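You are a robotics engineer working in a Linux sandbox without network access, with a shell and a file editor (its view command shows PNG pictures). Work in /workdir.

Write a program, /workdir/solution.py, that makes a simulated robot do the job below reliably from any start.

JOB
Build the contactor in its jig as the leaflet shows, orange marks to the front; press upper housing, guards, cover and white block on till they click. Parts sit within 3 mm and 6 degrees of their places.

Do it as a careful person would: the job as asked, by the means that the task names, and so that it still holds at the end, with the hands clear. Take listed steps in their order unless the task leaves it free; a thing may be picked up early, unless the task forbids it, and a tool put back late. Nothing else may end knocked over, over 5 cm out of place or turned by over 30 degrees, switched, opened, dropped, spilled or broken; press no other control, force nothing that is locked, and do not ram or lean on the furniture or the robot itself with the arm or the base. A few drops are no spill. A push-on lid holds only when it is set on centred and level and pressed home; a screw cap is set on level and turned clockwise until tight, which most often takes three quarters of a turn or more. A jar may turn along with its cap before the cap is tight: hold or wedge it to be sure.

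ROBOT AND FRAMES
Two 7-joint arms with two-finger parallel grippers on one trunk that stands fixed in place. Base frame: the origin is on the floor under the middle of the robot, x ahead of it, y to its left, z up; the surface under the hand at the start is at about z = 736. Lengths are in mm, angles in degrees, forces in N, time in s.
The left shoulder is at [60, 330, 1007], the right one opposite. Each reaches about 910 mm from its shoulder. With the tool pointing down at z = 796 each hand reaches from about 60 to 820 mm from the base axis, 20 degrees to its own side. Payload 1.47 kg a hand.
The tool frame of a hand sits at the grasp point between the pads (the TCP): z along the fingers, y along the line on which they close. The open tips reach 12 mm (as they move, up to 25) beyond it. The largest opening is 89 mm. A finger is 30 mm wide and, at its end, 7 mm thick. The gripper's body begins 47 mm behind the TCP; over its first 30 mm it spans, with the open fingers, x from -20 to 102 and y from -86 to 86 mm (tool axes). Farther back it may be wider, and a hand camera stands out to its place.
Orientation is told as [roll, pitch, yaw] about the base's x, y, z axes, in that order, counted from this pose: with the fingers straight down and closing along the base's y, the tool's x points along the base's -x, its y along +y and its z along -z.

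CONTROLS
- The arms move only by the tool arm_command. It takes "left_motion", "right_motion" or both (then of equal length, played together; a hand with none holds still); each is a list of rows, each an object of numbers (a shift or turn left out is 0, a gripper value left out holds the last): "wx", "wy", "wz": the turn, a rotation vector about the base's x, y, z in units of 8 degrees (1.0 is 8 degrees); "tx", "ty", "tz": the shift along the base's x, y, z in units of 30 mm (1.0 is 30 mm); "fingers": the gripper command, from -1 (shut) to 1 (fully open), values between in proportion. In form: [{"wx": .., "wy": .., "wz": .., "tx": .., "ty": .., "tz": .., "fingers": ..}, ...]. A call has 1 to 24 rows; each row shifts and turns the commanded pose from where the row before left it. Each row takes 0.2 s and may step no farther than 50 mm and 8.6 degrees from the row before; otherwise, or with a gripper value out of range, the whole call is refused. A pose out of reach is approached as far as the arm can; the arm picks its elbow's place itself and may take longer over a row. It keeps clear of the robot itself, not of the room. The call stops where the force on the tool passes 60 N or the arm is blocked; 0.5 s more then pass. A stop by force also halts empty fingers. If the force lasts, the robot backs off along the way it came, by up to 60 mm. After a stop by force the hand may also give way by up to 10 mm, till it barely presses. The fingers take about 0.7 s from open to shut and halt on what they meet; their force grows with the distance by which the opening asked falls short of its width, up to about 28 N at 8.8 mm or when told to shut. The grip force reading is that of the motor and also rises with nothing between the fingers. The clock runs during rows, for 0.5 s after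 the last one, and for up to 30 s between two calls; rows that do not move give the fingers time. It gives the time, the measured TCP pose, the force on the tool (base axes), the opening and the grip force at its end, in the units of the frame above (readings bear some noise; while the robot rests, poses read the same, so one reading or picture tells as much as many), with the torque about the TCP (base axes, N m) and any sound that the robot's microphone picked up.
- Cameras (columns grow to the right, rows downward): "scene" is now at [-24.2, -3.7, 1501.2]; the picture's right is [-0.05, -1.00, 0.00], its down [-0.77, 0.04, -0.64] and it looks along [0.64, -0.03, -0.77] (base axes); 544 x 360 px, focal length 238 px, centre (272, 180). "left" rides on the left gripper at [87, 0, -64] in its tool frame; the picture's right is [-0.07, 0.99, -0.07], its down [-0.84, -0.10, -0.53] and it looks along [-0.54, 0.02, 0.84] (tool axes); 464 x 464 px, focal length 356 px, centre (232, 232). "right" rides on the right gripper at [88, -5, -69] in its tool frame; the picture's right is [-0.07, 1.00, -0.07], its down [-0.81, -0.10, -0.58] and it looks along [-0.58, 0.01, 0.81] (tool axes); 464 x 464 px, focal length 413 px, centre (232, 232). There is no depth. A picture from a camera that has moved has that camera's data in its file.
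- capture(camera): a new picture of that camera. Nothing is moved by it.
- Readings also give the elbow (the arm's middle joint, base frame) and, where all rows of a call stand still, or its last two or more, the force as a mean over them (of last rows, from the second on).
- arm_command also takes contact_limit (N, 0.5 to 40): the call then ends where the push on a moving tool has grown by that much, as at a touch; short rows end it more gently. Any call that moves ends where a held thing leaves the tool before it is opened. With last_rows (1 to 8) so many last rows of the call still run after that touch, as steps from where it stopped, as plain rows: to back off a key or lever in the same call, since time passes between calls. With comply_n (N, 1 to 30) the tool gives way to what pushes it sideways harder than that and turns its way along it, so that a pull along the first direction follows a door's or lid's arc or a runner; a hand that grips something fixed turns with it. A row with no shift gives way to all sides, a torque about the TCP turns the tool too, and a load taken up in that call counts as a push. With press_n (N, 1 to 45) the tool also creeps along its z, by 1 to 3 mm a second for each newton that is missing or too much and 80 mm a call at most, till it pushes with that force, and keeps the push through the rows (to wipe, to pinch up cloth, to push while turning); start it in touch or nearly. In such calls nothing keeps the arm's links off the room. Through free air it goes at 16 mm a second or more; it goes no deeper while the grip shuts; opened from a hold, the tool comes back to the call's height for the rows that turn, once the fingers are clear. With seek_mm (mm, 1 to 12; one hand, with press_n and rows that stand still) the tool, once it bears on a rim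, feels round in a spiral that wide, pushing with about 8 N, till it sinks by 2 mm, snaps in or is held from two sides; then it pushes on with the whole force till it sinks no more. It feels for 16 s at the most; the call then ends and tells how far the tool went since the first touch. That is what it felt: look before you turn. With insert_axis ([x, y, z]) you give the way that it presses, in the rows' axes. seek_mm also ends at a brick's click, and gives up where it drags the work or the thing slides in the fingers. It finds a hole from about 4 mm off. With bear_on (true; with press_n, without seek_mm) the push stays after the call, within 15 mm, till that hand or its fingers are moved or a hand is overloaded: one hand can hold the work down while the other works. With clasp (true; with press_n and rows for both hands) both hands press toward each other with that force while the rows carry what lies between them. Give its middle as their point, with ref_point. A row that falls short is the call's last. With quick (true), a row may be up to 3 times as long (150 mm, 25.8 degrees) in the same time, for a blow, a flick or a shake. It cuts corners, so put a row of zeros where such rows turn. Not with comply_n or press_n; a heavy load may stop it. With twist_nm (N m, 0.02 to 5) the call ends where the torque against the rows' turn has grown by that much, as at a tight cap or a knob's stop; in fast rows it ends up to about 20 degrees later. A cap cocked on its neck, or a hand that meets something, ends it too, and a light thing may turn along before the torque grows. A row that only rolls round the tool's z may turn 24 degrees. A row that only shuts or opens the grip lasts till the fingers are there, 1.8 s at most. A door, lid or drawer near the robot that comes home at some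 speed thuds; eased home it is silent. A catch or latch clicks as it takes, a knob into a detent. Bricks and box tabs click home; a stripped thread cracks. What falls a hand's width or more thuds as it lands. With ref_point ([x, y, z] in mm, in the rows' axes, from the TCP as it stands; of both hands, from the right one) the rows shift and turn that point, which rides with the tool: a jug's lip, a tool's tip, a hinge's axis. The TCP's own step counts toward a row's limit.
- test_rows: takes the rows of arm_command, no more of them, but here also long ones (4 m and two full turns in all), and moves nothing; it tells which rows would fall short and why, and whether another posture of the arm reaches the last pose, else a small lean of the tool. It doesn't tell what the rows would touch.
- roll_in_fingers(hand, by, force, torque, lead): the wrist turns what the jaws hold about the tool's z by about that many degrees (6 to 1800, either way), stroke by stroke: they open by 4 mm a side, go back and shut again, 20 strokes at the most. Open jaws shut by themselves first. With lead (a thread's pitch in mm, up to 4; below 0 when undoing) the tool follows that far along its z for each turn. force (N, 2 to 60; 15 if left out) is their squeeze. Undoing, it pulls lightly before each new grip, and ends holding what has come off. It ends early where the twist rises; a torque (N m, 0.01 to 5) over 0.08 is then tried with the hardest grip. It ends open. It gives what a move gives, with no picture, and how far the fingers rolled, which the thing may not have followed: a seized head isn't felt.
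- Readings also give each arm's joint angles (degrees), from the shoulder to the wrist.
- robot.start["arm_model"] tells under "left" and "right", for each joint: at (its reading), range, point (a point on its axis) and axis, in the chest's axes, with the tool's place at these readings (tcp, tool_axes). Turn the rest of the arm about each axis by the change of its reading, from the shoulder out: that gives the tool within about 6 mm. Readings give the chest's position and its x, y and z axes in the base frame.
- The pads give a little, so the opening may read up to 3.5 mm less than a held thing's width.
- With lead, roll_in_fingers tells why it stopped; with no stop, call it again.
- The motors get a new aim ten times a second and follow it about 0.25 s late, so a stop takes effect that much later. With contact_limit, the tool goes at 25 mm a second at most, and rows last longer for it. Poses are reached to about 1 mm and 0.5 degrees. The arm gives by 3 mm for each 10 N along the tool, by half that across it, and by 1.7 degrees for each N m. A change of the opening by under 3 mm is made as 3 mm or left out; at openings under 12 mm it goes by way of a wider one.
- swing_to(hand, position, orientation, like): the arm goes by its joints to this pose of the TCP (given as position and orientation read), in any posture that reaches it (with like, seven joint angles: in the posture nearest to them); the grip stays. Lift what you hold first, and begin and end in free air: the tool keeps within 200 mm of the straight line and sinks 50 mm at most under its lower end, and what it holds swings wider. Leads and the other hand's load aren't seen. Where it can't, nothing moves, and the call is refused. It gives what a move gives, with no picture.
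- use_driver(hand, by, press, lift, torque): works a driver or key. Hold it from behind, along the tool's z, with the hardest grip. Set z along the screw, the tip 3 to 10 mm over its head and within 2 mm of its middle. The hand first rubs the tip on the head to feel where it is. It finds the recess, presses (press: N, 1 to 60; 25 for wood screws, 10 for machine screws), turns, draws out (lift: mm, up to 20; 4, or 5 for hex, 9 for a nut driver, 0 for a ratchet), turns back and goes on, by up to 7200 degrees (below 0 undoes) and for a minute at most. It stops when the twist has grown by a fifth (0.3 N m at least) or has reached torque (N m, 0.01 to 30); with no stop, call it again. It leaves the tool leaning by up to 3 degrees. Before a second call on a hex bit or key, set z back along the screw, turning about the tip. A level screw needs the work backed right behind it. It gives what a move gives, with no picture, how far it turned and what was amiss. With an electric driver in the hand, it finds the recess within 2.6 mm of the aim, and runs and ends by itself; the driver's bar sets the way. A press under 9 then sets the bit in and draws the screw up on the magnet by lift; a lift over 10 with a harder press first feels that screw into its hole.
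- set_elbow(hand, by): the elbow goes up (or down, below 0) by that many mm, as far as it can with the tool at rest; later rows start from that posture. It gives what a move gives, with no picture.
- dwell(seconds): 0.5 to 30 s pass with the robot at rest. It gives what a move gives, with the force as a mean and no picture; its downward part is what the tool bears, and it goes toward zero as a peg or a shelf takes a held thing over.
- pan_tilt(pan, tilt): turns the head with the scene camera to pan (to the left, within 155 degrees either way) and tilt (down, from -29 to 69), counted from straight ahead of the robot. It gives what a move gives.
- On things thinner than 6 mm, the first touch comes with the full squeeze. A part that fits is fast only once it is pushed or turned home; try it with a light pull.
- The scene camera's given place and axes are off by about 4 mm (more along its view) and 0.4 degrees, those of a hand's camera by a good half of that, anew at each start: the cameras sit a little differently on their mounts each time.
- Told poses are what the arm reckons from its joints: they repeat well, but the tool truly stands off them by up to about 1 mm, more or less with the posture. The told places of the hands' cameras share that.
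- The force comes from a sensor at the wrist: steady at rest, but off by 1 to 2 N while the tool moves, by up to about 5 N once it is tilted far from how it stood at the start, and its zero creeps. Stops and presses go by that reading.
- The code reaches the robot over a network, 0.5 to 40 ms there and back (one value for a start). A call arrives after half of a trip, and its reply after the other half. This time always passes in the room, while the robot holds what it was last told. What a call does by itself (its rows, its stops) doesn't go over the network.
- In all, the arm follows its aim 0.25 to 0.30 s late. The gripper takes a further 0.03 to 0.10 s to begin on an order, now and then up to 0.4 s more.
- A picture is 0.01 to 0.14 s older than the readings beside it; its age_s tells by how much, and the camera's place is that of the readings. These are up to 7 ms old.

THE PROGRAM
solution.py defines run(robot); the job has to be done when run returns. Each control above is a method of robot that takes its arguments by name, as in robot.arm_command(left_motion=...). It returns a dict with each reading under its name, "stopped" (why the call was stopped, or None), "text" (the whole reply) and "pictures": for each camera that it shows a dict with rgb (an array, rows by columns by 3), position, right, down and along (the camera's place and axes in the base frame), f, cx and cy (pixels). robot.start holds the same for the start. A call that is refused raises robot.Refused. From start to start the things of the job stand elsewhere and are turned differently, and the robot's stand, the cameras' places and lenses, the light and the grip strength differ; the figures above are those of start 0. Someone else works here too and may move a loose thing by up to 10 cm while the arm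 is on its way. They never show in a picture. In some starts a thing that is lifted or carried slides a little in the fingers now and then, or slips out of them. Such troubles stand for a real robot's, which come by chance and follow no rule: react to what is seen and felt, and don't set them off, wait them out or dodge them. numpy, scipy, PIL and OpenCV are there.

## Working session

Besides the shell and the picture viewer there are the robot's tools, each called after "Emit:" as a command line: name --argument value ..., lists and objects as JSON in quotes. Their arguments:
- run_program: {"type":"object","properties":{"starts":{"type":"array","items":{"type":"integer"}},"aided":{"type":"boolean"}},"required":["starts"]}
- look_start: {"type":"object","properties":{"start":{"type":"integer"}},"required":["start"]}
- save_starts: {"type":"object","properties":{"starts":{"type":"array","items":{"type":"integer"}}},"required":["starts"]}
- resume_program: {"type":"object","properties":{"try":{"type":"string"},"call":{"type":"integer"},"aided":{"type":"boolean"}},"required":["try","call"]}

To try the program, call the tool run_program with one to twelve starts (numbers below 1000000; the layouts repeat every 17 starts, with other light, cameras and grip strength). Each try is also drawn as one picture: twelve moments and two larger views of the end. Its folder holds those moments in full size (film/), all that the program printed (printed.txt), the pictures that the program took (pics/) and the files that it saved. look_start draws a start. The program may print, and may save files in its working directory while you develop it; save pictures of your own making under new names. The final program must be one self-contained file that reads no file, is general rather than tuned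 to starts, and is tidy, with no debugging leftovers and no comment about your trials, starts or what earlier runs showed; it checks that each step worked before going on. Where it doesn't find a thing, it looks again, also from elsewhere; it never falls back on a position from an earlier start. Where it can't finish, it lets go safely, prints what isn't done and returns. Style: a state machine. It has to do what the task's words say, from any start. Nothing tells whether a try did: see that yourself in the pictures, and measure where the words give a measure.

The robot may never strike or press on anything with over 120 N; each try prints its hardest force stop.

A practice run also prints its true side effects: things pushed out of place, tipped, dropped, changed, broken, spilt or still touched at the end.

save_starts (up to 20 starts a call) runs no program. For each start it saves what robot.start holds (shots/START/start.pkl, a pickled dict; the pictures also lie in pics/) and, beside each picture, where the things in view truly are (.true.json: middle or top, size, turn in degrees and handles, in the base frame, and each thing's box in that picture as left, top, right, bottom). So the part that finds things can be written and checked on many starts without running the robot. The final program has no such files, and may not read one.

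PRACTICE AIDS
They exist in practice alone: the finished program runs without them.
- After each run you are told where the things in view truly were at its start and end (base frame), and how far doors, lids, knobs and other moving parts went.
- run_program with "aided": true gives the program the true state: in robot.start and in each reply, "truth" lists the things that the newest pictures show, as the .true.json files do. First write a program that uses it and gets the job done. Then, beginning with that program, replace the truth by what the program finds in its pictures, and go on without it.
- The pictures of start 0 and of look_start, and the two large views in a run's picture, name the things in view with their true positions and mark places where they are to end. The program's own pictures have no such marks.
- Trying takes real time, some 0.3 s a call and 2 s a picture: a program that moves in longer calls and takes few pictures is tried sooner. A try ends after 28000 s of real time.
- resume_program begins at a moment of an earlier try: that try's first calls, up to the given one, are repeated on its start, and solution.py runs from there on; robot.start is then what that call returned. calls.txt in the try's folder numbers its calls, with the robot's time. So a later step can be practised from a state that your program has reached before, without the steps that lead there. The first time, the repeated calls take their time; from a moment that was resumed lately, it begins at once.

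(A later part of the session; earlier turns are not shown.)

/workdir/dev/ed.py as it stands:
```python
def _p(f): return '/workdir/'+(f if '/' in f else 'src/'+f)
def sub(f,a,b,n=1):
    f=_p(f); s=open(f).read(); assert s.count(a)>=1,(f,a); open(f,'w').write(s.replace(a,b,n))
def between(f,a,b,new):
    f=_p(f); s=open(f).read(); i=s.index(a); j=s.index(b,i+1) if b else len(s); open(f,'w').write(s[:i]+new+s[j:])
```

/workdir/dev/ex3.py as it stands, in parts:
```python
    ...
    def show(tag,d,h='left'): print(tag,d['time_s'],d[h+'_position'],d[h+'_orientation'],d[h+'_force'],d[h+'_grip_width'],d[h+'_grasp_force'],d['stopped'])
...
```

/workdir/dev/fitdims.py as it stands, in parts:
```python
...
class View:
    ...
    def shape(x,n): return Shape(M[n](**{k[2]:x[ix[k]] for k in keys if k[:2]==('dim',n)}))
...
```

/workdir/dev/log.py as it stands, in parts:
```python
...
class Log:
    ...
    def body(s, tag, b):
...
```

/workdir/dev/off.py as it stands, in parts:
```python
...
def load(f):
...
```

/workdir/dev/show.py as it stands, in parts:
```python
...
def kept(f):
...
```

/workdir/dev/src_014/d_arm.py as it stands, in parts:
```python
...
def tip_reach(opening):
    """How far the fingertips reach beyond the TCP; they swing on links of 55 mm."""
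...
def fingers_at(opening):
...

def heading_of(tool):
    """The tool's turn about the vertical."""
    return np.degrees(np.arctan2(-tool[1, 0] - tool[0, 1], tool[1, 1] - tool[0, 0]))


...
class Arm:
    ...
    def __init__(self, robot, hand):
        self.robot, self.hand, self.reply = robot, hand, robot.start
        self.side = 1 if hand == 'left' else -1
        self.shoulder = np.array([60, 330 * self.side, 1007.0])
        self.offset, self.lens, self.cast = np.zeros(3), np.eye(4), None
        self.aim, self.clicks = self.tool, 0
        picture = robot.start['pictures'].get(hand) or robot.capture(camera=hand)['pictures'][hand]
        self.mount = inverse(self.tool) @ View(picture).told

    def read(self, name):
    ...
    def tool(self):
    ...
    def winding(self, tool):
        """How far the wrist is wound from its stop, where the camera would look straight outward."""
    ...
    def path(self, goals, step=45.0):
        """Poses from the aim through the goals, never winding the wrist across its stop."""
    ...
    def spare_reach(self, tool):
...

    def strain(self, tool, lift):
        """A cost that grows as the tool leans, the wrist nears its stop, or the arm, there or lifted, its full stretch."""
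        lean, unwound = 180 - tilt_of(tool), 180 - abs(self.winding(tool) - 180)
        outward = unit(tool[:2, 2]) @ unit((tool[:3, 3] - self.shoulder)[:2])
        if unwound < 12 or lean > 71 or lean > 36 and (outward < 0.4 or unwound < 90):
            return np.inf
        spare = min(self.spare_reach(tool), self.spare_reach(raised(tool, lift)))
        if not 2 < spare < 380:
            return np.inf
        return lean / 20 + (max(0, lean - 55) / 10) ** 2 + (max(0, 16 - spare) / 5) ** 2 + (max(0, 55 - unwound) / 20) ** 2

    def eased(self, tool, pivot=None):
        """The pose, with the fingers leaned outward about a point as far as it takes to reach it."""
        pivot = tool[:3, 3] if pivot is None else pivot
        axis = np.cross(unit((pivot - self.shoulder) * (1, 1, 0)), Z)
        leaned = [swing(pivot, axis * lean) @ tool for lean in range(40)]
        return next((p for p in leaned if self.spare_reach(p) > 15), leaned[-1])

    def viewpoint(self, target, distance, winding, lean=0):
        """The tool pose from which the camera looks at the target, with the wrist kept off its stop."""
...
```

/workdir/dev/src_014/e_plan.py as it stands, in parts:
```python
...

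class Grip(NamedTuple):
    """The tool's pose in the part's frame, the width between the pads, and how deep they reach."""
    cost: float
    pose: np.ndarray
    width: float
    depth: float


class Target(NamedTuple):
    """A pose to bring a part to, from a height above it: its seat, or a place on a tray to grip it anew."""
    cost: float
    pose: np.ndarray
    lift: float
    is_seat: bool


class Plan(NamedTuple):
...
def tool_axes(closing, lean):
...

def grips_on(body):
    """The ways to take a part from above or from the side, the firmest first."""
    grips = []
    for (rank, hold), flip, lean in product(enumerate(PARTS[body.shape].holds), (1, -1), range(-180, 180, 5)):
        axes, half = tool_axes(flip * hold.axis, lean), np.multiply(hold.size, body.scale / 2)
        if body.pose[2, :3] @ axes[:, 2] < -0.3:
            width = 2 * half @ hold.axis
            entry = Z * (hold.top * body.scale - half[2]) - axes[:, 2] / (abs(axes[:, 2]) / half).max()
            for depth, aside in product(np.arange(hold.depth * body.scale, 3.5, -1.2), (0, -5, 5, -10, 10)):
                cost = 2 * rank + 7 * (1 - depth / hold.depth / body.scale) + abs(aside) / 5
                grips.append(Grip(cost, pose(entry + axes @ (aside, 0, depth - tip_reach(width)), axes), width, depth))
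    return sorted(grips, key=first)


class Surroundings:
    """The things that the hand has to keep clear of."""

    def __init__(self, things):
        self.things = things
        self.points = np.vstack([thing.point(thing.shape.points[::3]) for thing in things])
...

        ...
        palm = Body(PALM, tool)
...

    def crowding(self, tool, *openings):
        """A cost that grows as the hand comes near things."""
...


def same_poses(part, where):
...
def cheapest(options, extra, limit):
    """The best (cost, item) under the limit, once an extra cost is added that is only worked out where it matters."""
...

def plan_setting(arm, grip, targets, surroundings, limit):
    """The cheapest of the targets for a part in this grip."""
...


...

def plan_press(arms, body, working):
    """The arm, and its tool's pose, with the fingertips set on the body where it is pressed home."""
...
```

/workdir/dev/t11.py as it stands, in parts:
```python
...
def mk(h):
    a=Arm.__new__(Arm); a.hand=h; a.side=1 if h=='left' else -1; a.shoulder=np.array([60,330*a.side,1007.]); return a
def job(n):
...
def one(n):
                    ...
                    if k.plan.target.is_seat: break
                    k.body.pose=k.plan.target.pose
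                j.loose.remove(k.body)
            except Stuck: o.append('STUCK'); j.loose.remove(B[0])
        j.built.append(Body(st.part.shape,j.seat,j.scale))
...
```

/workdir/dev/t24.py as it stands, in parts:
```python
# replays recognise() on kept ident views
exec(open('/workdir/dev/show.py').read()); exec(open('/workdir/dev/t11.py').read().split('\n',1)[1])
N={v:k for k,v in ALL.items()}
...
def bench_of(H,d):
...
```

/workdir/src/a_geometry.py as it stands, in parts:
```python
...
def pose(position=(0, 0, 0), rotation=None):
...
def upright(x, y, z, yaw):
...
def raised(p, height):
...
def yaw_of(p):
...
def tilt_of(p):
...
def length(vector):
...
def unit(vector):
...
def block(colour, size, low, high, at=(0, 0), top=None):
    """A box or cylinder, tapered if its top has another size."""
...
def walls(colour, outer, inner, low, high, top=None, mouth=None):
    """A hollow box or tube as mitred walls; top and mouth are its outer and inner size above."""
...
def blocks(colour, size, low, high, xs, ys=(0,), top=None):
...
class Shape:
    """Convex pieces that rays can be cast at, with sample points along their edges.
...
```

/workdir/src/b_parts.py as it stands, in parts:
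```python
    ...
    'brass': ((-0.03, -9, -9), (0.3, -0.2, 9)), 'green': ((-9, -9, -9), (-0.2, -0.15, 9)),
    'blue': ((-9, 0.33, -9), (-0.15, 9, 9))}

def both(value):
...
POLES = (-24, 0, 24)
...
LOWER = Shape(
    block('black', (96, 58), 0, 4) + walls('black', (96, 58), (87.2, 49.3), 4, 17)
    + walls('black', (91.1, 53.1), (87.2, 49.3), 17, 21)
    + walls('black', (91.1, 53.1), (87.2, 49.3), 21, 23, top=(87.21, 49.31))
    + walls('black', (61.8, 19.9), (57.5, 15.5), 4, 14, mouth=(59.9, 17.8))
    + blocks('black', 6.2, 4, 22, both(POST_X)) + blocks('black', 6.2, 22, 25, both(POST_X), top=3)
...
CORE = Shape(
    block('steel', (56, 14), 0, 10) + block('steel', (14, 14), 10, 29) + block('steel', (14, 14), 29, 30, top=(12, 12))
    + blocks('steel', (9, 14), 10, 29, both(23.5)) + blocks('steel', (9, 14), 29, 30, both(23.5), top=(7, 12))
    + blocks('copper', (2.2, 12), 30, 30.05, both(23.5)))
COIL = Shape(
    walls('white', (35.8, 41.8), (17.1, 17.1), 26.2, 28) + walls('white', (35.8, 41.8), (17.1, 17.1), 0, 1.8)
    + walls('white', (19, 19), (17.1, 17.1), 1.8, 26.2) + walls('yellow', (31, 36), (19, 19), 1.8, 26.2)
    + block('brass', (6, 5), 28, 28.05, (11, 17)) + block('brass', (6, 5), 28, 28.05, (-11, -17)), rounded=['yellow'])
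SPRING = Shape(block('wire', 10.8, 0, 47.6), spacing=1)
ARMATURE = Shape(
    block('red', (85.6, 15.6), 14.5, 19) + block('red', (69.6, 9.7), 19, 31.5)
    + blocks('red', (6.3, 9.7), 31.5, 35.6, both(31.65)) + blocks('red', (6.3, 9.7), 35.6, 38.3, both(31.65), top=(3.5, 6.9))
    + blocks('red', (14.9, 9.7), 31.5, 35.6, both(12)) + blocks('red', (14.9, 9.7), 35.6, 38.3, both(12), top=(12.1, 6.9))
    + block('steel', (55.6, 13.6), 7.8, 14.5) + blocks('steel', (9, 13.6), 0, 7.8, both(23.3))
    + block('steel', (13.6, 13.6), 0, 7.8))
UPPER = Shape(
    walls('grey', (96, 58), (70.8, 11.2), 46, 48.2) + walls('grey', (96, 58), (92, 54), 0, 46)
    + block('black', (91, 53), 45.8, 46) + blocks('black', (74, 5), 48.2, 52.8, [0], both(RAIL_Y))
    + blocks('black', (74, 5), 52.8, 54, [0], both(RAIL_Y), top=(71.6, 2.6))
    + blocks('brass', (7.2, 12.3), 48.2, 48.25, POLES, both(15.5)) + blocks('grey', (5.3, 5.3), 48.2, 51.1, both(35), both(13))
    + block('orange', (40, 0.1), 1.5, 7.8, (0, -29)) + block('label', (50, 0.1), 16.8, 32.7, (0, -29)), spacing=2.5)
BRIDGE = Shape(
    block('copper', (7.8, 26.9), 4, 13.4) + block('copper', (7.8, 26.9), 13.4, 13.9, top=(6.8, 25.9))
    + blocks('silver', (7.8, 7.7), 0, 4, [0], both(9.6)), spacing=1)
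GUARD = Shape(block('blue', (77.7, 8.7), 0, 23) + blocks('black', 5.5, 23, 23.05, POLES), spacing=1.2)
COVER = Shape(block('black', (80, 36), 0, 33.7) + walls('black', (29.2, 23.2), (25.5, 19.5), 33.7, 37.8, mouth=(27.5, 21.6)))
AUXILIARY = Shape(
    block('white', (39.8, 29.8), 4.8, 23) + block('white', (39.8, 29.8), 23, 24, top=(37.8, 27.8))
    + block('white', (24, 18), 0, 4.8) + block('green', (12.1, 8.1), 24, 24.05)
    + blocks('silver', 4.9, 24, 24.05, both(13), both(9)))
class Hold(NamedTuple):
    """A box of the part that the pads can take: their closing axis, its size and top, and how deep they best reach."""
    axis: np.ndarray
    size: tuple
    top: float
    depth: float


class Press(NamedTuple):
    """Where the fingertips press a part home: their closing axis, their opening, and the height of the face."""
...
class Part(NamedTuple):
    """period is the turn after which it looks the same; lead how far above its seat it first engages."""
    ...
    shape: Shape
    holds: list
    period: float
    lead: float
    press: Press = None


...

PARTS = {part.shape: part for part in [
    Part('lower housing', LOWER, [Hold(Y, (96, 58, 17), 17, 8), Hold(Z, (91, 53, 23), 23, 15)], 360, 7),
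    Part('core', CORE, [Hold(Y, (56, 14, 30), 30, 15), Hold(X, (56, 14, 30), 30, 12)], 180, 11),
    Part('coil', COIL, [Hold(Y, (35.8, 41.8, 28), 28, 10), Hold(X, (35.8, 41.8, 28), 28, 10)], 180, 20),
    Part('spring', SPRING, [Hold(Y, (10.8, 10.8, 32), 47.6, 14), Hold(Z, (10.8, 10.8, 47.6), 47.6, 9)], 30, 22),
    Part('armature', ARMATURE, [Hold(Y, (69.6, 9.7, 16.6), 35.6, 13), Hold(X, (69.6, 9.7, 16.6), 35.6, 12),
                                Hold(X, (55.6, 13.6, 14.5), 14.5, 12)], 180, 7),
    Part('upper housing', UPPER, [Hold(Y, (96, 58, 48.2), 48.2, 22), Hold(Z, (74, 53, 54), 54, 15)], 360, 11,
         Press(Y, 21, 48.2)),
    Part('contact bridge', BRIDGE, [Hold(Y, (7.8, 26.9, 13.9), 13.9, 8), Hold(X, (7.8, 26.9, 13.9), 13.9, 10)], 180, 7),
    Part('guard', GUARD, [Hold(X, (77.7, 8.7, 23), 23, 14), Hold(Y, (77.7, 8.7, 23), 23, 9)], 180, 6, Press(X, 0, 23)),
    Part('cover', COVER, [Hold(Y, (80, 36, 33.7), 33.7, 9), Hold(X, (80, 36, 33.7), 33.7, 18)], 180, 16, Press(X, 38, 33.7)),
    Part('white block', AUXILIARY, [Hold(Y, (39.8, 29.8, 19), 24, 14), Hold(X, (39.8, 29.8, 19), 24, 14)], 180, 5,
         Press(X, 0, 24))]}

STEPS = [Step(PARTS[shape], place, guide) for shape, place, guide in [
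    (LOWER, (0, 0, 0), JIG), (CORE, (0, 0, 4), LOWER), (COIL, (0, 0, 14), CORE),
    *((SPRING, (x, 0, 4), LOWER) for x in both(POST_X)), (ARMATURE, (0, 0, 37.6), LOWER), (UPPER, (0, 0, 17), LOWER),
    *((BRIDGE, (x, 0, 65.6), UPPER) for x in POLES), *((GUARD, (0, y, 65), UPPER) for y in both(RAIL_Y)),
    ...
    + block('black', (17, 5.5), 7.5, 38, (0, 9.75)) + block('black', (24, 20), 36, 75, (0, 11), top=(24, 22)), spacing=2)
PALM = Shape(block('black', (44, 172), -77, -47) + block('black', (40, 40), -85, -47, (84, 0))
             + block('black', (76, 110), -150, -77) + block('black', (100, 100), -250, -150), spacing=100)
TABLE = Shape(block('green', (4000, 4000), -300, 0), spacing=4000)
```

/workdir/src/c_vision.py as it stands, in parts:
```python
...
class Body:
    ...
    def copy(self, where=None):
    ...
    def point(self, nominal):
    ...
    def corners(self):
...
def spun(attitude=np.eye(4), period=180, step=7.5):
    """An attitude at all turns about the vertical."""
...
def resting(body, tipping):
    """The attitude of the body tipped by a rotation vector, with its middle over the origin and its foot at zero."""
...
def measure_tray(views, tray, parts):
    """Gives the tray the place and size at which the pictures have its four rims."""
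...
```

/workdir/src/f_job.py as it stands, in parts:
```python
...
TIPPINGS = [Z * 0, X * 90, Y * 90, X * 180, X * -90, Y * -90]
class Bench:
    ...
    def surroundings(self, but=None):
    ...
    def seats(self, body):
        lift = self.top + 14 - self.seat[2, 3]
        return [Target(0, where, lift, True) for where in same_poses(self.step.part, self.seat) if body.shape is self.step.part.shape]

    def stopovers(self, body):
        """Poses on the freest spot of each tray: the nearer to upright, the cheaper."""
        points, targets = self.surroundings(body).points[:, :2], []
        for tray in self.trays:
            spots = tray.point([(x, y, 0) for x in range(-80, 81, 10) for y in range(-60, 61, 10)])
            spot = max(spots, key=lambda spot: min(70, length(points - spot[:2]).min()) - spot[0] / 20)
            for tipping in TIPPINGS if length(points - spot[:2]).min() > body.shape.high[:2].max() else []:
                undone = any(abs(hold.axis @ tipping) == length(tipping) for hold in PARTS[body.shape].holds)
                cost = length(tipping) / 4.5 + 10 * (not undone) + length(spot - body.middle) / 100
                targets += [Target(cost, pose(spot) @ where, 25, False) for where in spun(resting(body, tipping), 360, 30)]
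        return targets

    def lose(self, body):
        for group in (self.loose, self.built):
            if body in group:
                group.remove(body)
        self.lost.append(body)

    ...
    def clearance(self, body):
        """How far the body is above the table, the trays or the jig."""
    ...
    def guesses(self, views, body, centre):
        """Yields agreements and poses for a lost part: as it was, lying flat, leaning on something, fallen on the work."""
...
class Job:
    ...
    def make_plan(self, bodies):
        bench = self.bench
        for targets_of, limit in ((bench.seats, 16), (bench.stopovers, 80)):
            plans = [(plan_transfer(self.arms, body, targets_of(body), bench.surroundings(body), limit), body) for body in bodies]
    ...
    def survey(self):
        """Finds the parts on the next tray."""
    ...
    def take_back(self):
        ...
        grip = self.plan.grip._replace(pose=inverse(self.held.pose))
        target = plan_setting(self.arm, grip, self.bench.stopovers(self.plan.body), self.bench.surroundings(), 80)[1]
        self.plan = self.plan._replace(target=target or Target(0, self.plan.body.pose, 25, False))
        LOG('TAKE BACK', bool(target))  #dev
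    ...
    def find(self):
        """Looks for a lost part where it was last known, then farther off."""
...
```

View /workdir/view/a.png

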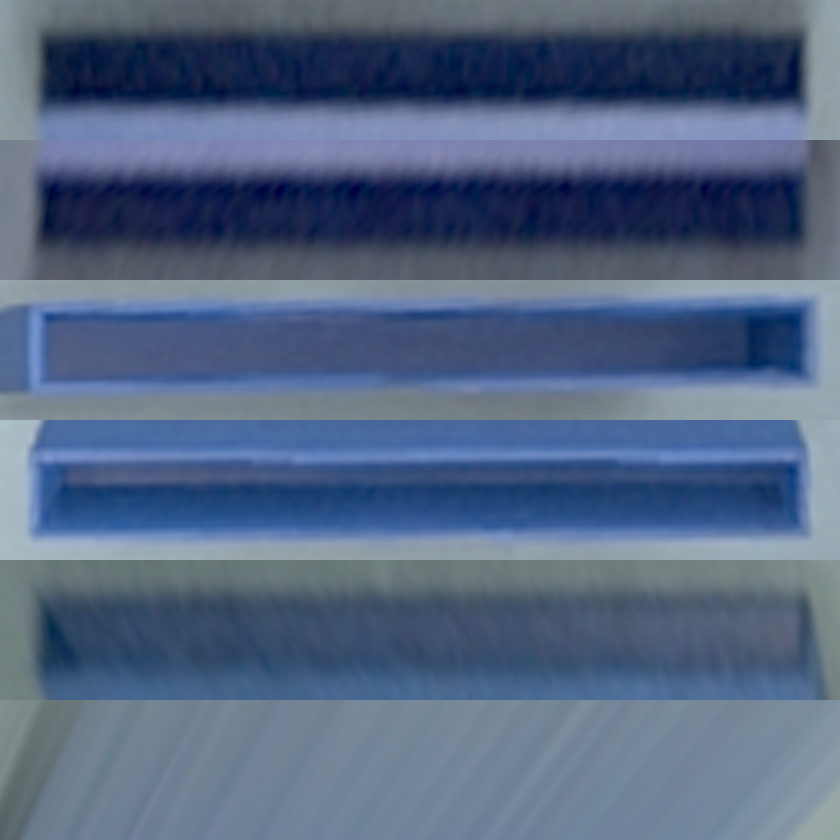

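```bash
cd /workdir && cat > /tmp/e2.py <<'E'
exec(open('/workdir/dev/ed.py').read())
sub('b_parts.py',"GUARD = Shape(block('blue', (77.7, 8.7), 0, 23) + blocks('black', 5.5, 23, 23.05, POLES), spacing=1.2)",
"""GUARD = Shape(
    block('blue', (77.7, 8.7), 7.3, 23) + walls('navy', (77.7, 8.7), (75, 6), 0, 7.3)
    + blocks('black', 5.5, 23, 23.05, POLES), spacing=1.2)""")
sub('b_parts.py',"'blue': ((-9, 0.33, -9), (-0.15, 9, 9))}","'blue': ((-9, 0.33, -9), (-0.15, 9, 9)), 'navy': ((-9, 0.3, -9), (-0.1, 9, 9))}")
sub('b_parts.py','''    """A box of the part that the pads can take: their closing axis, its size and top, and how deep they best reach."""
    axis: np.ndarray
    size: tuple
    top: float
    depth: float
''','''    """A box of the part that the pads can take along an axis: how deep they best reach, and the least bite that will do."""
    axis: np.ndarray
    size: tuple
    top: float
    depth: float = 15
    bite: float = 1.5
''')
between('b_parts.py',"PARTS = {","STEPS = ",'''PARTS = {part.shape: part for part in [
    Part('lower housing', LOWER, 360, 7, [Hold(Y, (96, 58, 17), 17, 8), Hold(Z, (91, 53, 23), 23)]),
    Part('core', CORE, 180, 11, [Hold(Y, (56, 14, 30), 30), Hold(X, (56, 14, 30), 30, 12), Hold(Z, (56, 14, 30), 30)]),
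    Part('coil', COIL, 180, 20, [Hold(axis, (35.8, 41.8, 28), 28, 10) for axis in (Y, X, Z)]),
    Part('spring', SPRING, 30, 22, [Hold(Y, (10.8, 10.8, 32), 47.6, 14, 3), Hold(Z, (10.8, 10.8, 47.6), 47.6, 9, 3)]),
    Part('armature', ARMATURE, 180, 7, [Hold(Y, (69.6, 9.7, 16.6), 35.6, 13), Hold(X, (69.6, 9.7, 16.6), 35.6, 12),
                                        Hold(X, (55.6, 13.6, 14.5), 14.5, 12), Hold(Z, (55.6, 9.7, 38.3), 38.3)]),
    Part('upper housing', UPPER, 360, 11, [Hold(Y, (96, 58, 48.2), 48.2, 22), Hold(Z, (74, 53, 54), 54)], Press(Y, 21, 48.2)),
    Part('contact bridge', BRIDGE, 180, 7,
         [Hold(axis, (7.8, 26.9, 13.9), 13.9, depth) for axis, depth in ((Y, 8), (X, 10), (Z, 10))]),
    Part('guard', GUARD, 180, 6,
         [Hold(axis, (77.7, 8.7, 23), 23, depth) for axis, depth in ((X, 14), (Y, 9), (Z, 9))], Press(X, 0, 23)),
    Part('cover', COVER, 180, 16, [Hold(Y, (80, 36, 33.7), 33.7, 9), Hold(X, (80, 36, 33.7), 33.7, 18),
                                   Hold(Z, (29.2, 23.2, 37.8), 37.8)], Press(X, 38, 33.7)),
    Part('white block', AUXILIARY, 180, 5,
         [Hold(Y, (39.8, 29.8, 19), 24, 14), Hold(X, (39.8, 29.8, 19), 24, 14), Hold(Z, (24, 18, 24), 24)], Press(X, 0, 24))]}

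''')
sub('b_parts.py',"    holds: list\n    period: float\n    lead: float\n","    period: float\n    lead: float\n    holds: list\n")
between('b_parts.py',"PALM = ","TABLE = ",'''PALM = Shape(
    block('black', (44, 172), -77, -47) + block('black', (40, 40), -85, -47, (84, 0)) + block('black', (76, 110), -150, -77)
    + block('black', (100, 100), -195, -150) + block('black', 250, -235, -195, top=160) + block('black', 250, -300, -235),
    spacing=100)
''')

between('e_plan.py',"def grips_on","class Surroundings",'''def lowest_finger(tool, opening):
    return tool[2, 3] + (finger_corners(opening) @ tool[2, :3]).min()


def grips_with(body, hold, axes):
    """Yields the grips on a hold with the tool's axes so turned. Their bite is the radius of the spot that a pad covers."""
    half = np.multiply(hold.size, body.scale / 2)
    width, middle, entry = 2 * half @ hold.axis, Z * (hold.top * body.scale - half[2]), 1 / (abs(axes[:, 2]) / half).max()
    foot = body.corners[:, 2].min()
    for depth, aside in product(np.arange(hold.depth * body.scale, -3, -1.2), (0, -3, 3, -5, 5, -7, 7, -9, 9, -11, 11)):
        on_part = (half - abs((PAD_POINTS + (aside, 0, depth - entry)) @ axes.T))[:, hold.axis == 0].min(1)
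        bite = np.minimum(on_part, PAD_MARGINS).max()
        where = pose(middle + axes @ (aside, 0, depth - entry - tip_reach(width)), axes)
        if bite >= hold.bite and lowest_finger(body.pose @ where, width) > foot:
            yield Grip(7 * (1 - depth / hold.depth / body.scale) + abs(aside) / 5 + max(0, 3 - bite) * 3, where, width, depth)


''')
sub('e_plan.py',"class Grip(NamedTuple):","""PAD_POINTS = np.array([(x, 0, -z) for x in range(-13, 14) for z in np.arange(3.5, 8, 0.5)])
PAD_MARGINS = np.min([-2 - PAD_POINTS[:, 2], 15 - abs(PAD_POINTS[:, 0]), 0.7 * (9.3 - abs(PAD_POINTS) @ (1, 0, -1))], 0)
HIGHEST_DROP = 8


class Grip(NamedTuple):""")
between('e_plan.py',"def plan_setting","def plan_press",'''def settings(arm, grip, targets):
    """Yields costs and targets for a part in this grip. Where the fingers would meet the tray first, it is let drop a little."""
    for target in targets:
        if target.pose[2, :3] @ grip.pose[:3, 2] < -0.3:
            drop = 0 if target.is_seat else max(0, target.floor + 1 - lowest_finger(target.pose @ grip.pose, grip.width))
            where = raised(target.pose, drop)
            yield target.cost + drop + (drop / 4) ** 2 + arm.strain(where @ grip.pose, target.lift), target._replace(pose=where)


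def plan_setting(arm, grip, targets, surroundings, limit):
    """The cheapest of the targets for a part in this grip."""
    return cheapest(settings(arm, grip, targets),
                    lambda target: surroundings.crowding(target.pose @ grip.pose, grip.width, grip.width + 5), limit)


def plan_taking(arm, grip, sources, surroundings, limit):
    """The cheapest of a part's like poses to take it in with this grip, together with the opening to come with."""
    strains = [arm.strain(source @ grip.pose, 30) for source in sources]
    ways = [(strain + (14 - gap) / 6, (source, grip.width + gap)) for strain, source in zip(strains, sources) for gap in (14, 7)]
    return cheapest(ways, lambda way: surroundings.crowding(way[0] @ grip.pose, grip.width, way[1]), limit)


def stances(arms, body, targets):
    """Yields the ways in which an arm can point its fingers at the body and then at some of the targets."""
    part = PARTS[body.shape]
    for (rank, hold), flip, lean, arm in product(enumerate(part.holds), (1, -1), range(-180, 180, 5), arms):
        axes = tool_axes(flip * hold.axis, lean)
        grip = pose(Z * (hold.top - hold.size[2] / 2) * body.scale - 25 * axes[:, 2], axes)
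        sources = [(arm.strain(source @ grip, 30), source) for source in same_poses(part, body.pose)]
        if min(map(first, sources)) < np.inf:
            goals = [(target.cost + arm.strain(target.pose @ grip, target.lift), target) for target in targets]
            detour = length(body.middle - arm.shoulder) - min(length(body.middle - other.shoulder) for other in arms)
            least = max(0, min(map(first, sources)) + min(map(first, goals)) - 1)
            yield Stance(2 * rank + detour / 50, least, arm, hold, axes,
                         *([item for cost, item in options if cost < np.inf] for options in (sources, goals)))


def plan_transfer(arms, body, targets, surroundings, limit):
    """The cheapest way under the limit for one of the arms to take the body to one of the targets, or None."""
    best, itself = None, Surroundings([body.copy(np.eye(4))])
    for stance in sorted(stances(arms, body, targets) if targets else [], key=lambda stance: stance.cost + stance.least):
        if stance.cost + stance.least >= limit:
            break
        for grip in sorted(grips_with(body.copy(stance.sources[0]), stance.hold, stance.axes), key=first):
            cost = stance.cost + grip.cost
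            if cost + stance.least >= limit:
                break
            taking, way = plan_taking(stance.arm, grip, stance.sources, surroundings, limit - cost)
            if way and itself.crowding(grip.pose, grip.width + 3) < np.inf:
                setting, target = plan_setting(stance.arm, grip, stance.targets, surroundings, limit - cost - taking)
                if target:
                    limit = cost + taking + setting
                    best = Plan(limit, stance.arm, body.copy(way[0]), grip, way[1], target)
    return best


''')
sub('e_plan.py','''    """A pose to bring a part to, from a height above it: its seat, or a place on a tray to grip it anew."""
    cost: float
    pose: np.ndarray
    lift: float
    is_seat: bool
''','''    """A pose to bring a part to, from a height above it: its seat, or a place on a tray's floor to grip it anew."""
    cost: float
    pose: np.ndarray
    lift: float
    floor: float = None

    @property
    def is_seat(self):
        return self.floor is None


class Stance(NamedTuple):
    """An arm with its fingers turned one way to a part; about the least that it strains, and the poses that it reaches."""
    cost: float
    least: float
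    arm: Arm
    hold: Hold
    axes: np.ndarray
    sources: list
    targets: list
''')
sub('e_plan.py',"HIGHEST_DROP = 8\n","")
sub('d_arm.py','''def heading_of''','''@cache
def finger_corners(opening):
    return np.unique(np.vstack([finger.corners for finger in fingers_at(opening)]), axis=0)


def heading_of''')
between('d_arm.py',"    def strain","    def eased",'''    def strain(self, tool, lift):
        """A cost that grows as the tool leans, the wrist nears its stop, or the arm, there or lifted, its full stretch.

        Poses like those in which the arm has failed cost more.
        """
        if tool[2, 2] > -0.3:
            return np.inf
        lean, unwound = 180 - tilt_of(tool), 180 - abs(self.winding(tool) - 180)
        outward = unit(tool[:2, 2]) @ unit((tool[:3, 3] - self.shoulder)[:2])
        if unwound < 12 or lean > 36 and (outward < 0.4 or unwound < 90):
            return np.inf
        spare = min(self.spare_reach(tool), self.spare_reach(raised(tool, lift)))
        if not 2 < spare < 380:
            return np.inf
        failures = sum((length((tool - other).T) < (0.4, 0.4, 0.4, 20)).all() for other in self.failures)
        return (lean / 20 + (max(0, lean - 55) / 10) ** 2 + (max(0, 16 - spare) / 5) ** 2 + (max(0, 55 - unwound) / 20) ** 2
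                + 3 * failures ** 2)

''')
sub('d_arm.py',"self.aim, self.clicks = self.tool, 0","self.aim, self.clicks, self.failures = self.tool, 0, []")
sub('dev/t11.py',"a.hand=h;","a.hand=h; a.failures=[];")
sub('f_job.py',"Target(0, where, lift, True)","Target(0, where, lift)")
sub('f_job.py',"pose(spot) @ where, 25, False)","pose(spot) @ where, 25, self.floor)")
sub('f_job.py',"Target(0, self.plan.body.pose, 25, False)","Target(0, self.plan.body.pose, 25, self.bench.floor)")
sub('f_job.py',"length(tipping) / 4.5 + 10 * (not undone)","length(tipping) / 2 + 20 * (not undone)")
sub('f_job.py',"""                targets += [Target(cost, pose(spot) @ where, 25, self.floor) for where in spun(resting(body, tipping), 360, 30)]""",
"""                targets += [Target(cost + 4 * (where[0, 2] + tipping.any()), pose(spot) @ where, 25, self.floor)
                            for where in spun(resting(body, tipping), 360, 30)]""")
sub('f_job.py',"(bench.stopovers, 80)","(bench.stopovers, 140)"); sub('f_job.py',"self.bench.surroundings(), 80)","self.bench.surroundings(), 140)")
E
python dev/t11.py 8 | cut -c1-200; python /tmp/e2.py; echo; python dev/t11.py 8 | cut -c1-200
```

```text
 0 ly0/0/0 ly0/0/0 ly0/0/0 ly0/0/0 ly0/0/0 ly0/0/0 ry0/-0/0 ry0/1/1 ry0/1/1 ry0/3/3 rX0/0/0 rX0/0/0 ry0/0/1 ry0/0/0 15s
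 1 ly0/0/0 ly0/0/0 ly0/0/0 ly0/0/0 ly0/0/0 ly0/0/0 ry10/0/1 ly0/2/1 ry5/2/2 ry0/2/1 rX0/0/0 rX10/0/1 rX5/2/1 ry10/0/1 20s
 2 ry0/0/0 ry0/2/3 ry0/0/0 ry0/0/0 ry0/0/0 ry0/0/0 ly20/-0/2 ry0/2/2 ry0/1/4 ry0/1/5 rX0/0/1 rX0/0/0 ry0/0/1 ly20/0/2 30s
 3 ry0/0/0 ry0/0/0 ry10/2/2 ry0/0/0 ry0/0/0 ry0/0/0 ly0/0/0 ly0/2/0 ly0/1/1 ly5/2/3 lX0/0/0 lX5/0/0 ly0/0/1 ly0/0/0 10s
 4 ly0/0/0 ly0/0/0 ly0/0/0 ly0/0/0 ly0/0/0 ly0/0/0 ry0/0/0 ry0/1/1 ry0/1/1 ry0/1/1 rX0/0/0 rX0/0/0 ry0/0/1 ry0/0/0 8s
 5 ry0/0/0 ry0/0/0 ry0/0/0 ry0/0/0 ry0/0/0 ry0/0/0 ly0/0/0 ly0/1/1 ly0/1/1 ly0/1/1 lX0/0/0 lX0/0/0 ly0/1/0 ly0/0/0 7s
 6 ry0/0/0 ry0/0/0 ry0/0/0 ry0/0/0 ry0/0/0 ry0/0/0 ly0/0/0 ly0/1/1 ly0/2/1 ly0/2/1 lX0/0/0 lX0/0/0 ly0/0/1 ly0/0/0 13s
 7 ry15/2/2 ry15/1/2 ry20/0/2 ry10/1/1 ry5/0/1 ry20/0/2 ly0/0/0 ly0/1/1 ly0/1/1 ly0/1/1 lX0/0/0 lX5/0/0 ly0/1/0 ly0/0/0 10s

 0 ly0/1/0 ly0/0/0 ly0/0/0 ly0/0/0 ly0/0/0 ly0/0/0 ry0/-0/0 ry0/1/3 ry0/1/3 ry0/2/5 rX0/0/0 rX0/0/0 ry0/0/1 ry0/0/0 22s
 1 ly0/0/0 ly0/0/0 ly0/0/0 ly0/0/0 ly0/0/0 ly0/0/0 ry10/0/1 ly0/1/5 ly0/1/4 ry0/0/3 rX0/0/0 rX10/0/1 rX5/0/3 ry10/0/1 36s
 2 ry0/1/0 ry0/2/3 ry0/0/0 ry0/0/0 ry0/0/0 ry0/0/0 ly20/-0/2 ry0/4/4 ry0/4/4 ly25/4/5 rX0/0/1 rX0/0/0 ry0/0/1 ly20/0/2 49s
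 3 ry0/1/0 ry0/0/0 ry15/2/2 ry0/0/0 ry0/0/0 ry0/0/0 ly0/0/0 ly0/1/3 ly0/1/2 ly5/5/3 lX0/0/0 lX5/0/0 ly0/0/1 ly0/0/0 19s
 4 ly0/0/0 ly0/0/0 ly0/0/0 ly0/0/0 ly0/0/0 ly0/0/0 ry0/0/0 ry0/0/3 ry0/0/3 ry0/4/1 rX0/0/0 rX0/0/0 ry0/0/1 ry0/0/0 12s
 5 ry5/0/1 ry0/0/0 ry0/0/0 ry0/0/0 ry0/0/0 ry0/0/0 ly0/0/0 ly0/2/3 ly0/2/2 ly0/4/1 lX0/0/0 lX0/0/0 ly0/0/1 ly0/0/0 13s
 6 ry0/0/0 ry0/0/0 ry0/0/0 ry0/0/0 ry0/0/0 ry0/0/0 ly0/0/0 ly0/0/3 ly0/1/3 ly0/1/3 lX0/0/0 lX0/0/0 ly0/0/1 ly0/0/0 20s
 7 ry15/2/2 ry15/1/2 ry20/0/2 ry10/1/1 ry5/0/1 ry20/0/2 ly0/0/0 ly0/1/3 ly0/1/3 ly0/4/1 lX0/0/0 lX5/0/0 ly0/-0/1 ly0/0/0 14s
```

```bash
cd /workdir && sed -i 's/max(0, 3 - bite) \* 3/max(0, 2 - bite) * 6/' src/e_plan.py && python dev/t11.py 6 | cut -c1-200; time python dev/t11.py 6 '[1,3,5,7,10]' | cut -c1-330
```

```text
 0 ly0/0/0 ly0/0/0 ly0/0/0 ly0/0/0 ly0/0/0 ly0/0/0 ry0/-0/0 ry0/1/1 ry0/1/1 ry0/3/3 rX0/0/0 rX0/0/0 ry0/0/1 ry0/0/0 19s
 1 ly0/0/0 ly0/0/0 ly0/0/0 ly0/0/0 ly0/0/0 ly0/0/0 ry10/0/1 ly0/1/2 ly0/2/2 ry0/2/1 rX0/0/0 rX10/0/1 rX5/0/3 ry10/0/1 29s
 2 ry0/0/0 ry0/2/3 ry0/0/0 ry0/0/0 ry0/0/0 ry0/0/0 ly20/-0/2 ry0/1/4 ry0/1/4 ry0/1/5 rX0/0/1 rX0/0/0 ry0/0/1 ly20/0/2 29s
 3 ry0/0/0 ry0/0/0 ry15/2/2 ry0/0/0 ry0/0/0 ry0/0/0 ly0/0/0 ly0/2/1 ly0/1/1 ly10/3/2 lX0/0/0 lX5/0/0 ly0/0/1 ly0/0/0 13s
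 4 ly0/0/0 ly0/0/0 ly0/0/0 ly0/0/0 ly0/0/0 ly0/0/0 ry0/0/0 ry0/1/1 ry0/2/1 ry0/1/1 rX0/0/0 rX0/0/0 ry0/0/1 ry0/0/0 7s
 5 ry0/0/0 ry0/0/0 ry0/0/0 ry0/0/0 ry0/0/0 ry0/0/0 ly0/0/0 ly0/1/1 ly0/2/0 ly0/1/1 lX0/0/0 lX0/0/0 ly0/1/0 ly0/0/0 8s
 0 | core[90  0] lX35>55 d8/3/8 ly0/0/0 | sprin[ 0 90] ry65>25 d13/2/20 ry0/0/0 | armat[90  0] lX60>30 d12/2/7 | conta[ 0 90] ly55>35 d5/6/24 ry0/1/1 | guard[90  0] rz0>0 d6/2/51 rX55>35 d9/5/7 10s
 1 | core[90  0] lX0>0 d10/1/48 lX55>35 d12/1/7 ly0/0/0 | sprin[ 0 90] ly20>70 d4/5/7 | armat[90  0] lX30>60 d4/9/9 ly0/0/0 | conta[ 0 90] ry55>35 d8/2/26 ly0/1/2 | guard[90  0] rX25>65 d6/7/33 lX0/0/0 15s
 2 | core[90  0] rX30>60 d7/3/9 ry0/0/0 | sprin[ 0 90] ry0>0 d9/3/49 ry65>25 d14/2/5 | armat[90  0] rX0>0 d12/2/52 rX65>25 d12/2/9 | conta[ 0 90] ly25>65 d4/7/28 ly15/3/2 | guard[90  0] lX25>65 d5/6/29 rX0/0/0 18s
 3 | core[90  0] rX0>0 d12/0/48 rX55>35 d8/4/9 ry0/0/0 | sprin[ 0 90] rz0>0 d9/0/48 rz0>0 d9/0/47 rz0>0 d9/0/47 rz0>0 d9/0/47 rz0>0 d9/0/47 | armat[90  0] rX35>55 d4/4/7 | conta[ 0 90] ly10>10 d7/3/52 ly55>35 d5/6/18 ly0/1/1 | guard[90  0] lz0>0 d6/2/51 rX25>65 d4/6/24 lX0/0/4 27s
 4 | core[90  0] lX30>60 d7/3/8 ly0/0/0 | sprin[ 0 90] ly0>0 d9/3/47 ly60>30 d14/2/5 | armat[90  0] lX60>30 d12/2/7 | conta[ 0 90] rz0>0 d6/5/50 ry60>30 d7/3/14 ry0/1/1 | guard[90  0] rX35>55 d3/6/5 12s
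 5 | core[90  0] rX25>65 d4/4/9 ry0/0/0 | sprin[ 0 90] rz0>0 d8/0/48 ry65>25 d13/2/6 | armat[90  0] rX20>70 d4/8/10 ry0/0/0 | conta[ 0 90] lz5>5 d6/4/52 ly60>30 d6/5/14 ly0/1/1 | guard[90  0] lz0>0 d7/1/51 lX60>30 d10/4/6 16s
real	0m55.051s
user	1m36.332s
sys	0m0.084s
```

```bash
cd /workdir && python - <<'E'
exec(open('/workdir/dev/ed.py').read())
between('f_job.py',"    def stopovers","    def lose",'''    def stopovers(self, body):
        """Poses on the freest spot of each tray: the nearer to upright, and its top toward the robot, the cheaper."""
        part, points, targets = PARTS[body.shape], self.surroundings(body).points[:, :2], []
        tippings = TIPPINGS + [axis * angle for axis in (X, Y) for angle in both(10) if body.shape is not SPRING]
        for tray in self.trays:
            spots = tray.point([(x, y, 0) for x in range(-80, 81, 10) for y in range(-60, 61, 10)])
            spot = max(spots, key=lambda spot: min(70, length(points - spot[:2]).min()) - spot[0] / 10)
            for tipping in tippings if length(points - spot[:2]).min() > body.shape.high[:2].max() else []:
                undone = any(abs(hold.axis @ tipping) == length(tipping) for hold in part.holds)
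                distance = length((spot - body.middle)[:2])
                cost = length(tipping) / (3 if distance > 20 else 2) + 20 * (not undone) + distance / 100
                targets += [Target(cost + 3 * (where[0, 2] + length(where[:2, 2])), pose(spot) @ where, 25, self.floor)
                            for where in spun(resting(body, tipping), 360, 30)]
        return targets

''')
sub('dev/t11.py',"k.body.pose=k.plan.target.pose","k.body.pose=k.plan.target.pose\n                    if tilt_of(k.body.pose)<20: k.body.pose=upright(*k.body.pose[:3,3],yaw_of(k.body.pose))\n                    o[-1]+='^%.0f'%j.clearance(k.body.copy(k.plan.target.pose)); k.body.pose=raised(k.body.pose,-j.clearance(k.body))")
E
time python dev/t11.py 8 '[1,3,5,7,10]' | cut -c1-330
```

```text
 0 | core[90  0] lX35>55 d8/3/8^0 ly0/0/0 | sprin[ 0 90] ry65>25 d13/2/20^0 ry0/0/0 | armat[90  0] lX60>30 d12/2/7 | conta[ 0 90] ly55>25 d7/3/22^2 ry0/1/1 | guard[90  0] rX15>65 d4/6/18^0 lX0/0/0 8s
 1 | core[90  0] lX10>70 d5/6/19^0 ry5/0/1 | sprin[ 0 90] ly20>70 d4/5/7 | armat[90  0] lX30>60 d4/9/9^0 ly0/0/0 | conta[ 0 90] ry55>25 d8/2/23^4 ly0/1/2 | guard[90  0] rX25>55 d6/7/27^7 rX0/0/0 15s
 2 | core[90  0] rX30>60 d7/3/9^0 ry0/0/0 | sprin[ 0 90] ry0>0 d9/3/34^0 ry65>25 d14/2/5 | armat[90  0] rX0>0 d12/2/37^0 rX65>25 d12/2/9 | conta[ 0 90] ly20>60 d4/7/24^7 ly15/3/2 | guard[90  0] lX25>55 d5/6/24^5 lX5/2/3 24s
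 3 | core[90  0] rX15>65 d3/6/12^0 ry0/0/0 | sprin[ 0 90] rz0>0 d9/0/33^0 ry45>45 d6/5/42^0 ly20>70 d8/4/15^0 ly0/0/0 | armat[90  0] rX35>55 d4/4/7 | conta[ 0 90] ly10>10 d7/3/37^0 ly50>30 d7/3/20^5 ly0/1/1 | guard[90  0] lX20>60 d4/5/14^0 ly0/2/3 21s
 4 | core[90  0] lX30>60 d7/3/8^0 ly0/0/0 | sprin[ 0 90] ly0>0 d9/3/32^0 ly60>30 d14/2/5 | armat[90  0] lX60>30 d12/2/7 | conta[ 0 90] rz0>0 d6/5/35^0 ry60>20 d7/3/11^0 ry0/1/1 | guard[90  0] rX35>55 d3/6/5 12s
 5 | core[90  0] rX25>65 d4/4/9^0 ry0/0/0 | sprin[ 0 90] rz0>0 d8/0/33^0 ry65>25 d13/2/6 | armat[90  0] rX20>70 d4/8/10^0 ry0/0/0 | conta[ 0 90] lz5>5 d6/4/37^0 ly60>20 d7/5/14^2 ly0/1/1 | guard[90  0] lz0>0 d7/1/36^0 lX60>30 d10/4/6 18s
 6 | core[90  0] rz0>0 d12/1/35^0 lX55>35 d12/1/13^0 ry0/0/0 | sprin[ 0 90] rz0>0 d9/1/33^0 ly60>30 d14/2/11 | armat[90  0] rX35>55 d5/4/7 | conta[ 0 90] ry15>65 d6/3/33^9 ly0/1/1 | guard[90  0] lX35>55 d3/6/5 11s
 7 | core[90  0] rX30>60 d2/8/12^0 ry15/1/2 | sprin[ 0 90] rz0>0 d9/-0/33^0 ry65>25 d11/3/6 | armat[90  0] rX5>5 d10/3/35^0 rX35>55 d4/4/7 | conta[ 0 90] lz0>0 d6/5/37^0 ly60>20 d6/4/13^0 ly0/1/1 | guard[90  0] lX15>65 d4/8/21^4 lX5/0/3 13s
real	1m6.655s
user	2m0.214s
sys	0m0.139s
```

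```bash
cd /workdir && cat > dev/fixtrays.py <<'E'
exec(open('/workdir/dev/show.py').read())
def one(run):
    T={}
    for f in sorted(glob.glob(run+'/k*survey.pkl')):
        vs,B,H,d=kept(f); t=B[0]; measure_tray(vs,t,B[1:]); T[d['bodies'][0][0]]=((t.shape.colour,t.shape.high),t.pose,t.scale,False)
    for f in glob.glob(run+'/k*find.pkl')+glob.glob(run+'/k*ident.pkl'):
        d=pickle.load(open(f,'rb')); d['hiding']=[T.get(h[0],h) if isinstance(h[0],str) else h for h in d['hiding']]; pickle.dump(d,open(f,'wb'))
from multiprocessing import Pool
Pool(2).map(one,sorted({os.path.dirname(f) for f in glob.glob('runs/01[34]*/k*find.pkl')}))
E
python dev/fixtrays.py; rm runs/014_start125/k{07[4-9],0[89]?,1??}_{find,ident}.pkl 2>/dev/null; rm runs/013_start113/k*{find,ident}.pkl; cat > dev/t25.py <<'E'
# replays guesses() on kept find views
exec(open('/workdir/dev/t24.py').read())
def one(f):
    vs,(g,),H,d=kept(f); b=bench_of(H,d); t0=time.time(); o=[]
    T=[x for v in vs for x in v.truth if x['name']==N[g.shape] and all(length(h.middle-x['centre'])>7 for h in H if h.shape is g.shape)]
    for s,r in b.guesses(vs,g,d['centre']):
        e=min([length(r.middle-t['centre']) for t in T],default=999) if r else 999
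        o.append('%.2f%s'%(s,'*' if e<4.5 else '~%.0f'%e if e<20 else '!' if s>.22 else ''))
        if s>.22 and e<4.5: break
    return f.split('start')[1][:-9]+' '+PARTS[g.shape].name[:5]+(' t%.0f '%T[0]['tilt'] if T else ' absent ')+' '.join(o)+' %.0fs'%(time.time()-t0)
if __name__=='__main__' and sys.argv[0].endswith('t25.py'):
    from multiprocessing import Pool
    print(*Pool(2).map(one,sorted(glob.glob('runs/'+sys.argv[1]+'/k*find.pkl')),1),sep=' | ')
E
time python dev/t25.py '01[34]*'; python dev/t24.py '01[34]*' | cut -c1-110
```

```text
103/k007 lower t0 0.88* 0s | 103/k019 coil t0 0.61* 0s | 105/k008 lower t0 0.04 0.79* 12s | 105/k014 lower t0 0.06 0.84* 12s | 106/k008 lower t0 0.09 0.80* 14s | 106/k014 lower t90 0.47~5 0.84* 13s | 110/k011 core t0 0.76* 0s | 110/k015 core t0 0.76* 0s | 110/k061 guard t0 -0.00 0.82* 4s | 118/k019 sprin t90 0.01 0.84* 2s | 119/k011 core t0 0.60* 0s | 119/k023 sprin t90 0.22! 0.86* 3s | 119/k036 armat t100 -0.00 0.12 0.06~15 0.53* 27s | 119/k052 conta t0 0.00 0.60* 2s | 119/k068 guard t94 0.01 0.54~5 0.35~8 0.72* 40s | 124/k015 coil t180 0.00 0.68* 24s | 124/k017 sprin t109 0.24! 0.56! 0.14 0.53! 6s | 125/k027 armat t100 0.00 0.55* 6s | 125/k055 guard t90 -0.00 0.68* 6s | 125/k064 guard t90 0.12~13 0.66* 5s | 125/k070 guard t90 0.64* 0s | 130/k011 core t13 0.06 0.41* 27s | 130/k023 sprin t0 0.37~12 0.85* 3s | 130/k030 sprin t0 0.42~12 0.81* 3s | 130/k034 sprin t0 0.79* 0s | 130/k063 guard t90 0.00 0.65* 5s | 132/k011 core t90 0.01 0.78* 21s | 132/k025 coil t9 0.00 0.55* 18s | 132/k065 guard t90 0.00 0.74* 5s | 132/k067 white t0 0.34* 1s | 132/k081 cover t0 0.00 0.02 0.02 8s | 132/k082 cover t0 0.00 0.03 0.03 0.54! 353s | 135/k015 coil t0 0.13~14 0.66* 32s | 135/k023 sprin t90 0.02 0.40~6 0.12 0.47~15 5s | 135/k026 sprin t90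 0.12 0.55! 0.15 0.46! 6s | 135/k034 sprin t90 0.57! 0.54! 0.17 0.68! 4s | 135/k038 sprin t90 0.65! 0.59! 0.05 0.52! 5s | 135/k042 sprin t90 0.61! 0.59! 0.13 0.62! 4s | 135/k046 sprin t90 0.67! 0.56! 0.14 0.52! 5s
103/k008 lower  0.90/633/-0 0.88/265/-7 0.84/233/-7 0.88/619/-0 [0.2 0.6 1.1] yaw 0 tilt 0/0 1s
103/k020 coil 0.61/263/0 0.60/213/1 [ 1.  -0.1  0.6] yaw -0 tilt 0/0 3s
105/k009 lower  0.83/546/-1 0.89/237/-9 0.83/211/-9 0.87/560/-1 [-0.1 -0.4  0.9] yaw -0 tilt 0/0 1s
105/k015 lower  0.85/559/-1 0.77/172/-9 0.83/189/-9 0.80/502/-1 [0.3 0.6 0.9] yaw -0 tilt 0/0 1s
106/k009 lower  0.79/502/-0 0.85/249/-7 0.77/207/-7 0.84/556/-0 [-0.8  0.4  0.7] yaw -0 tilt 0/0 1s
106/k015 lower  0.46/67/-1 0.75/300/-0 0.86/366/-0 0.41/33/1 [-0.1  0.4  0.6] yaw 110 tilt 90/90 6s
110/k012 core 0.80/387/-0 0.53/102/-1 [-0.6  0.8 -0.2] yaw 0 tilt 0/0 1s
110/k016 core 0.80/385/0 0.53/100/-1 [-0.6  0.9 -0.2] yaw 0 tilt 0/0 1s
110/k062 guard 0.55/224/0 0.80/481/0 [-0.5 -0.1 -0.6] yaw -0 tilt 0/0 2s
118/k020 spring 0.77/154/-3 0.75/137/-3 [0.6 0.6 0.8] yaw -0 tilt 90/90 1s
119/k012 core 0.72/321/-0 0.48/73/-1 [ 1.5 -1.3  1.3] yaw -1 tilt 0/0 1s
119/k024 spring 0.25/-8/-4 0.26/-8/-4 NONE [-13.2 -36.9  19.7] yaw -3 tilt 12/90 1s
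119/k025 spring 0.83/181/-1 0.79/153/-3 [ 2.1 -0.2  1.9] yaw -0 tilt 90/90 0s
119/k037 armatu 0.63/320/0 0.07/-23/-2 [ 1.7 -0.5  1.6] yaw 0 tilt 99/100 3s
119/k053 contac 0.58/99/-0 0.18/15/1 [ 1.1 -0.8  1.4] yaw -0 tilt 0/0 2s
119/k069 guard 0.61/252/1 0.81/476/1 [ 2.  -1.5  1.5] yaw -0 tilt 94/94 1s
124/k016 coil 0.69/250/-0 0.56/207/-0 [-0.3 -0.2  1.2] yaw -0 tilt 180/180 3s
124/k018 spring 0.17/-32/-5 0.17/-32/-5 NONE [-37.7   4.1  13.5] yaw -13 tilt 6/109 1s
124/k019 spring 0.50/35/-3 0.50/35/-3 [ -39.5 -147.9   -4.9] yaw 12 tilt 89/109 1s
125/k028 armatu 0.75/397/-0 0.09/-54/-4 [0.4 0.3 1.4] yaw -0 tilt 99/100 2s
125/k056 guard 0.66/245/-0 0.80/366/-0 [0.5 0.6 1.2] yaw -0 tilt 90/90 1s
125/k065 guard 0.84/503/-0 0.69/339/-0 [ 0.4 -0.4  1.2] yaw -0 tilt 90/90 1s
125/k071 guard 0.78/449/-0 0.69/338/-0 [-0.4 -0.   1.2] yaw -0 tilt 90/90 1s
130/k012 core 0.66/304/-0 0.39/49/-1 [0.4 0.3 1. ] yaw 0 tilt 12/13 2s
130/k024 spring 0.47/22/-3 0.47/24/-3 [ 1.2 11.6 -1.8] yaw -14 tilt 0/0 1s
130/k031 spring 0.48/23/-6 0.48/24/-5 [ 1.  11.2 -3.1] yaw 14 tilt 1/0 1s
130/k035 spring 0.79/106/-2 0.79/106/-2 [ 0.2 -0.2  1.4] yaw -5 tilt 0/0 0s
130/k064 guard 0.68/297/-0 0.79/397/-0 [0.6 0.1 1.4] yaw 0 tilt 90/90 1s
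132/k012 core 0.84/345/-0 0.44/36/-1 [0.2 0.6 0.6] yaw -0 tilt 90/90 1s
132/k026 coil 0.65/255/-0 0.69/335/-0 [0.6 0.4 0.1] yaw 0 tilt 9/9 3s
132/k066 guard 0.82/436/0 0.67/280/0 [-0.2 -0.2  0.1] yaw 0 tilt 90/90 1s
132/k068 white  0.74/361/-0 0.59/136/4 [0.5 0.  0.4] yaw 0 tilt 0/0 1s
132/k083 cover 0.45/14/1 0.45/14/0 [  62.5 -453.6   13.4] yaw -2 tilt 169/0 2s
135/k016 coil 0.66/305/0 0.62/224/0 [-0.1  0.2  0.3] yaw 0 tilt 0/0 3s
135/k024 spring 0.30/-14/-2 0.31/-12/-3 NONE [-14.4 -54.4  -6.7] yaw 8 tilt 90/90 1s
135/k025 spring 0.28/-28/-3 0.34/-9/-2 NONE [-10.4 -46.9  -4.6] yaw 8 tilt 90/90 1s
135/k027 spring 0.55/54/-5 0.52/42/-4 [131.8 -58.3 -21.8] yaw -6 tilt 88/0 1s
135/k035 spring 0.58/52/-4 0.53/41/-4 no truth 1s
135/k039 spring 0.57/53/-4 0.58/55/-4 no truth 1s
135/k043 spring 0.59/50/-4 0.57/70/-3 no truth 1s
135/k047 spring 0.56/61/-4 0.54/47/-4 no truth 1s
real	8m6.406s
user	11m11.152s
sys	0m12.909s
```

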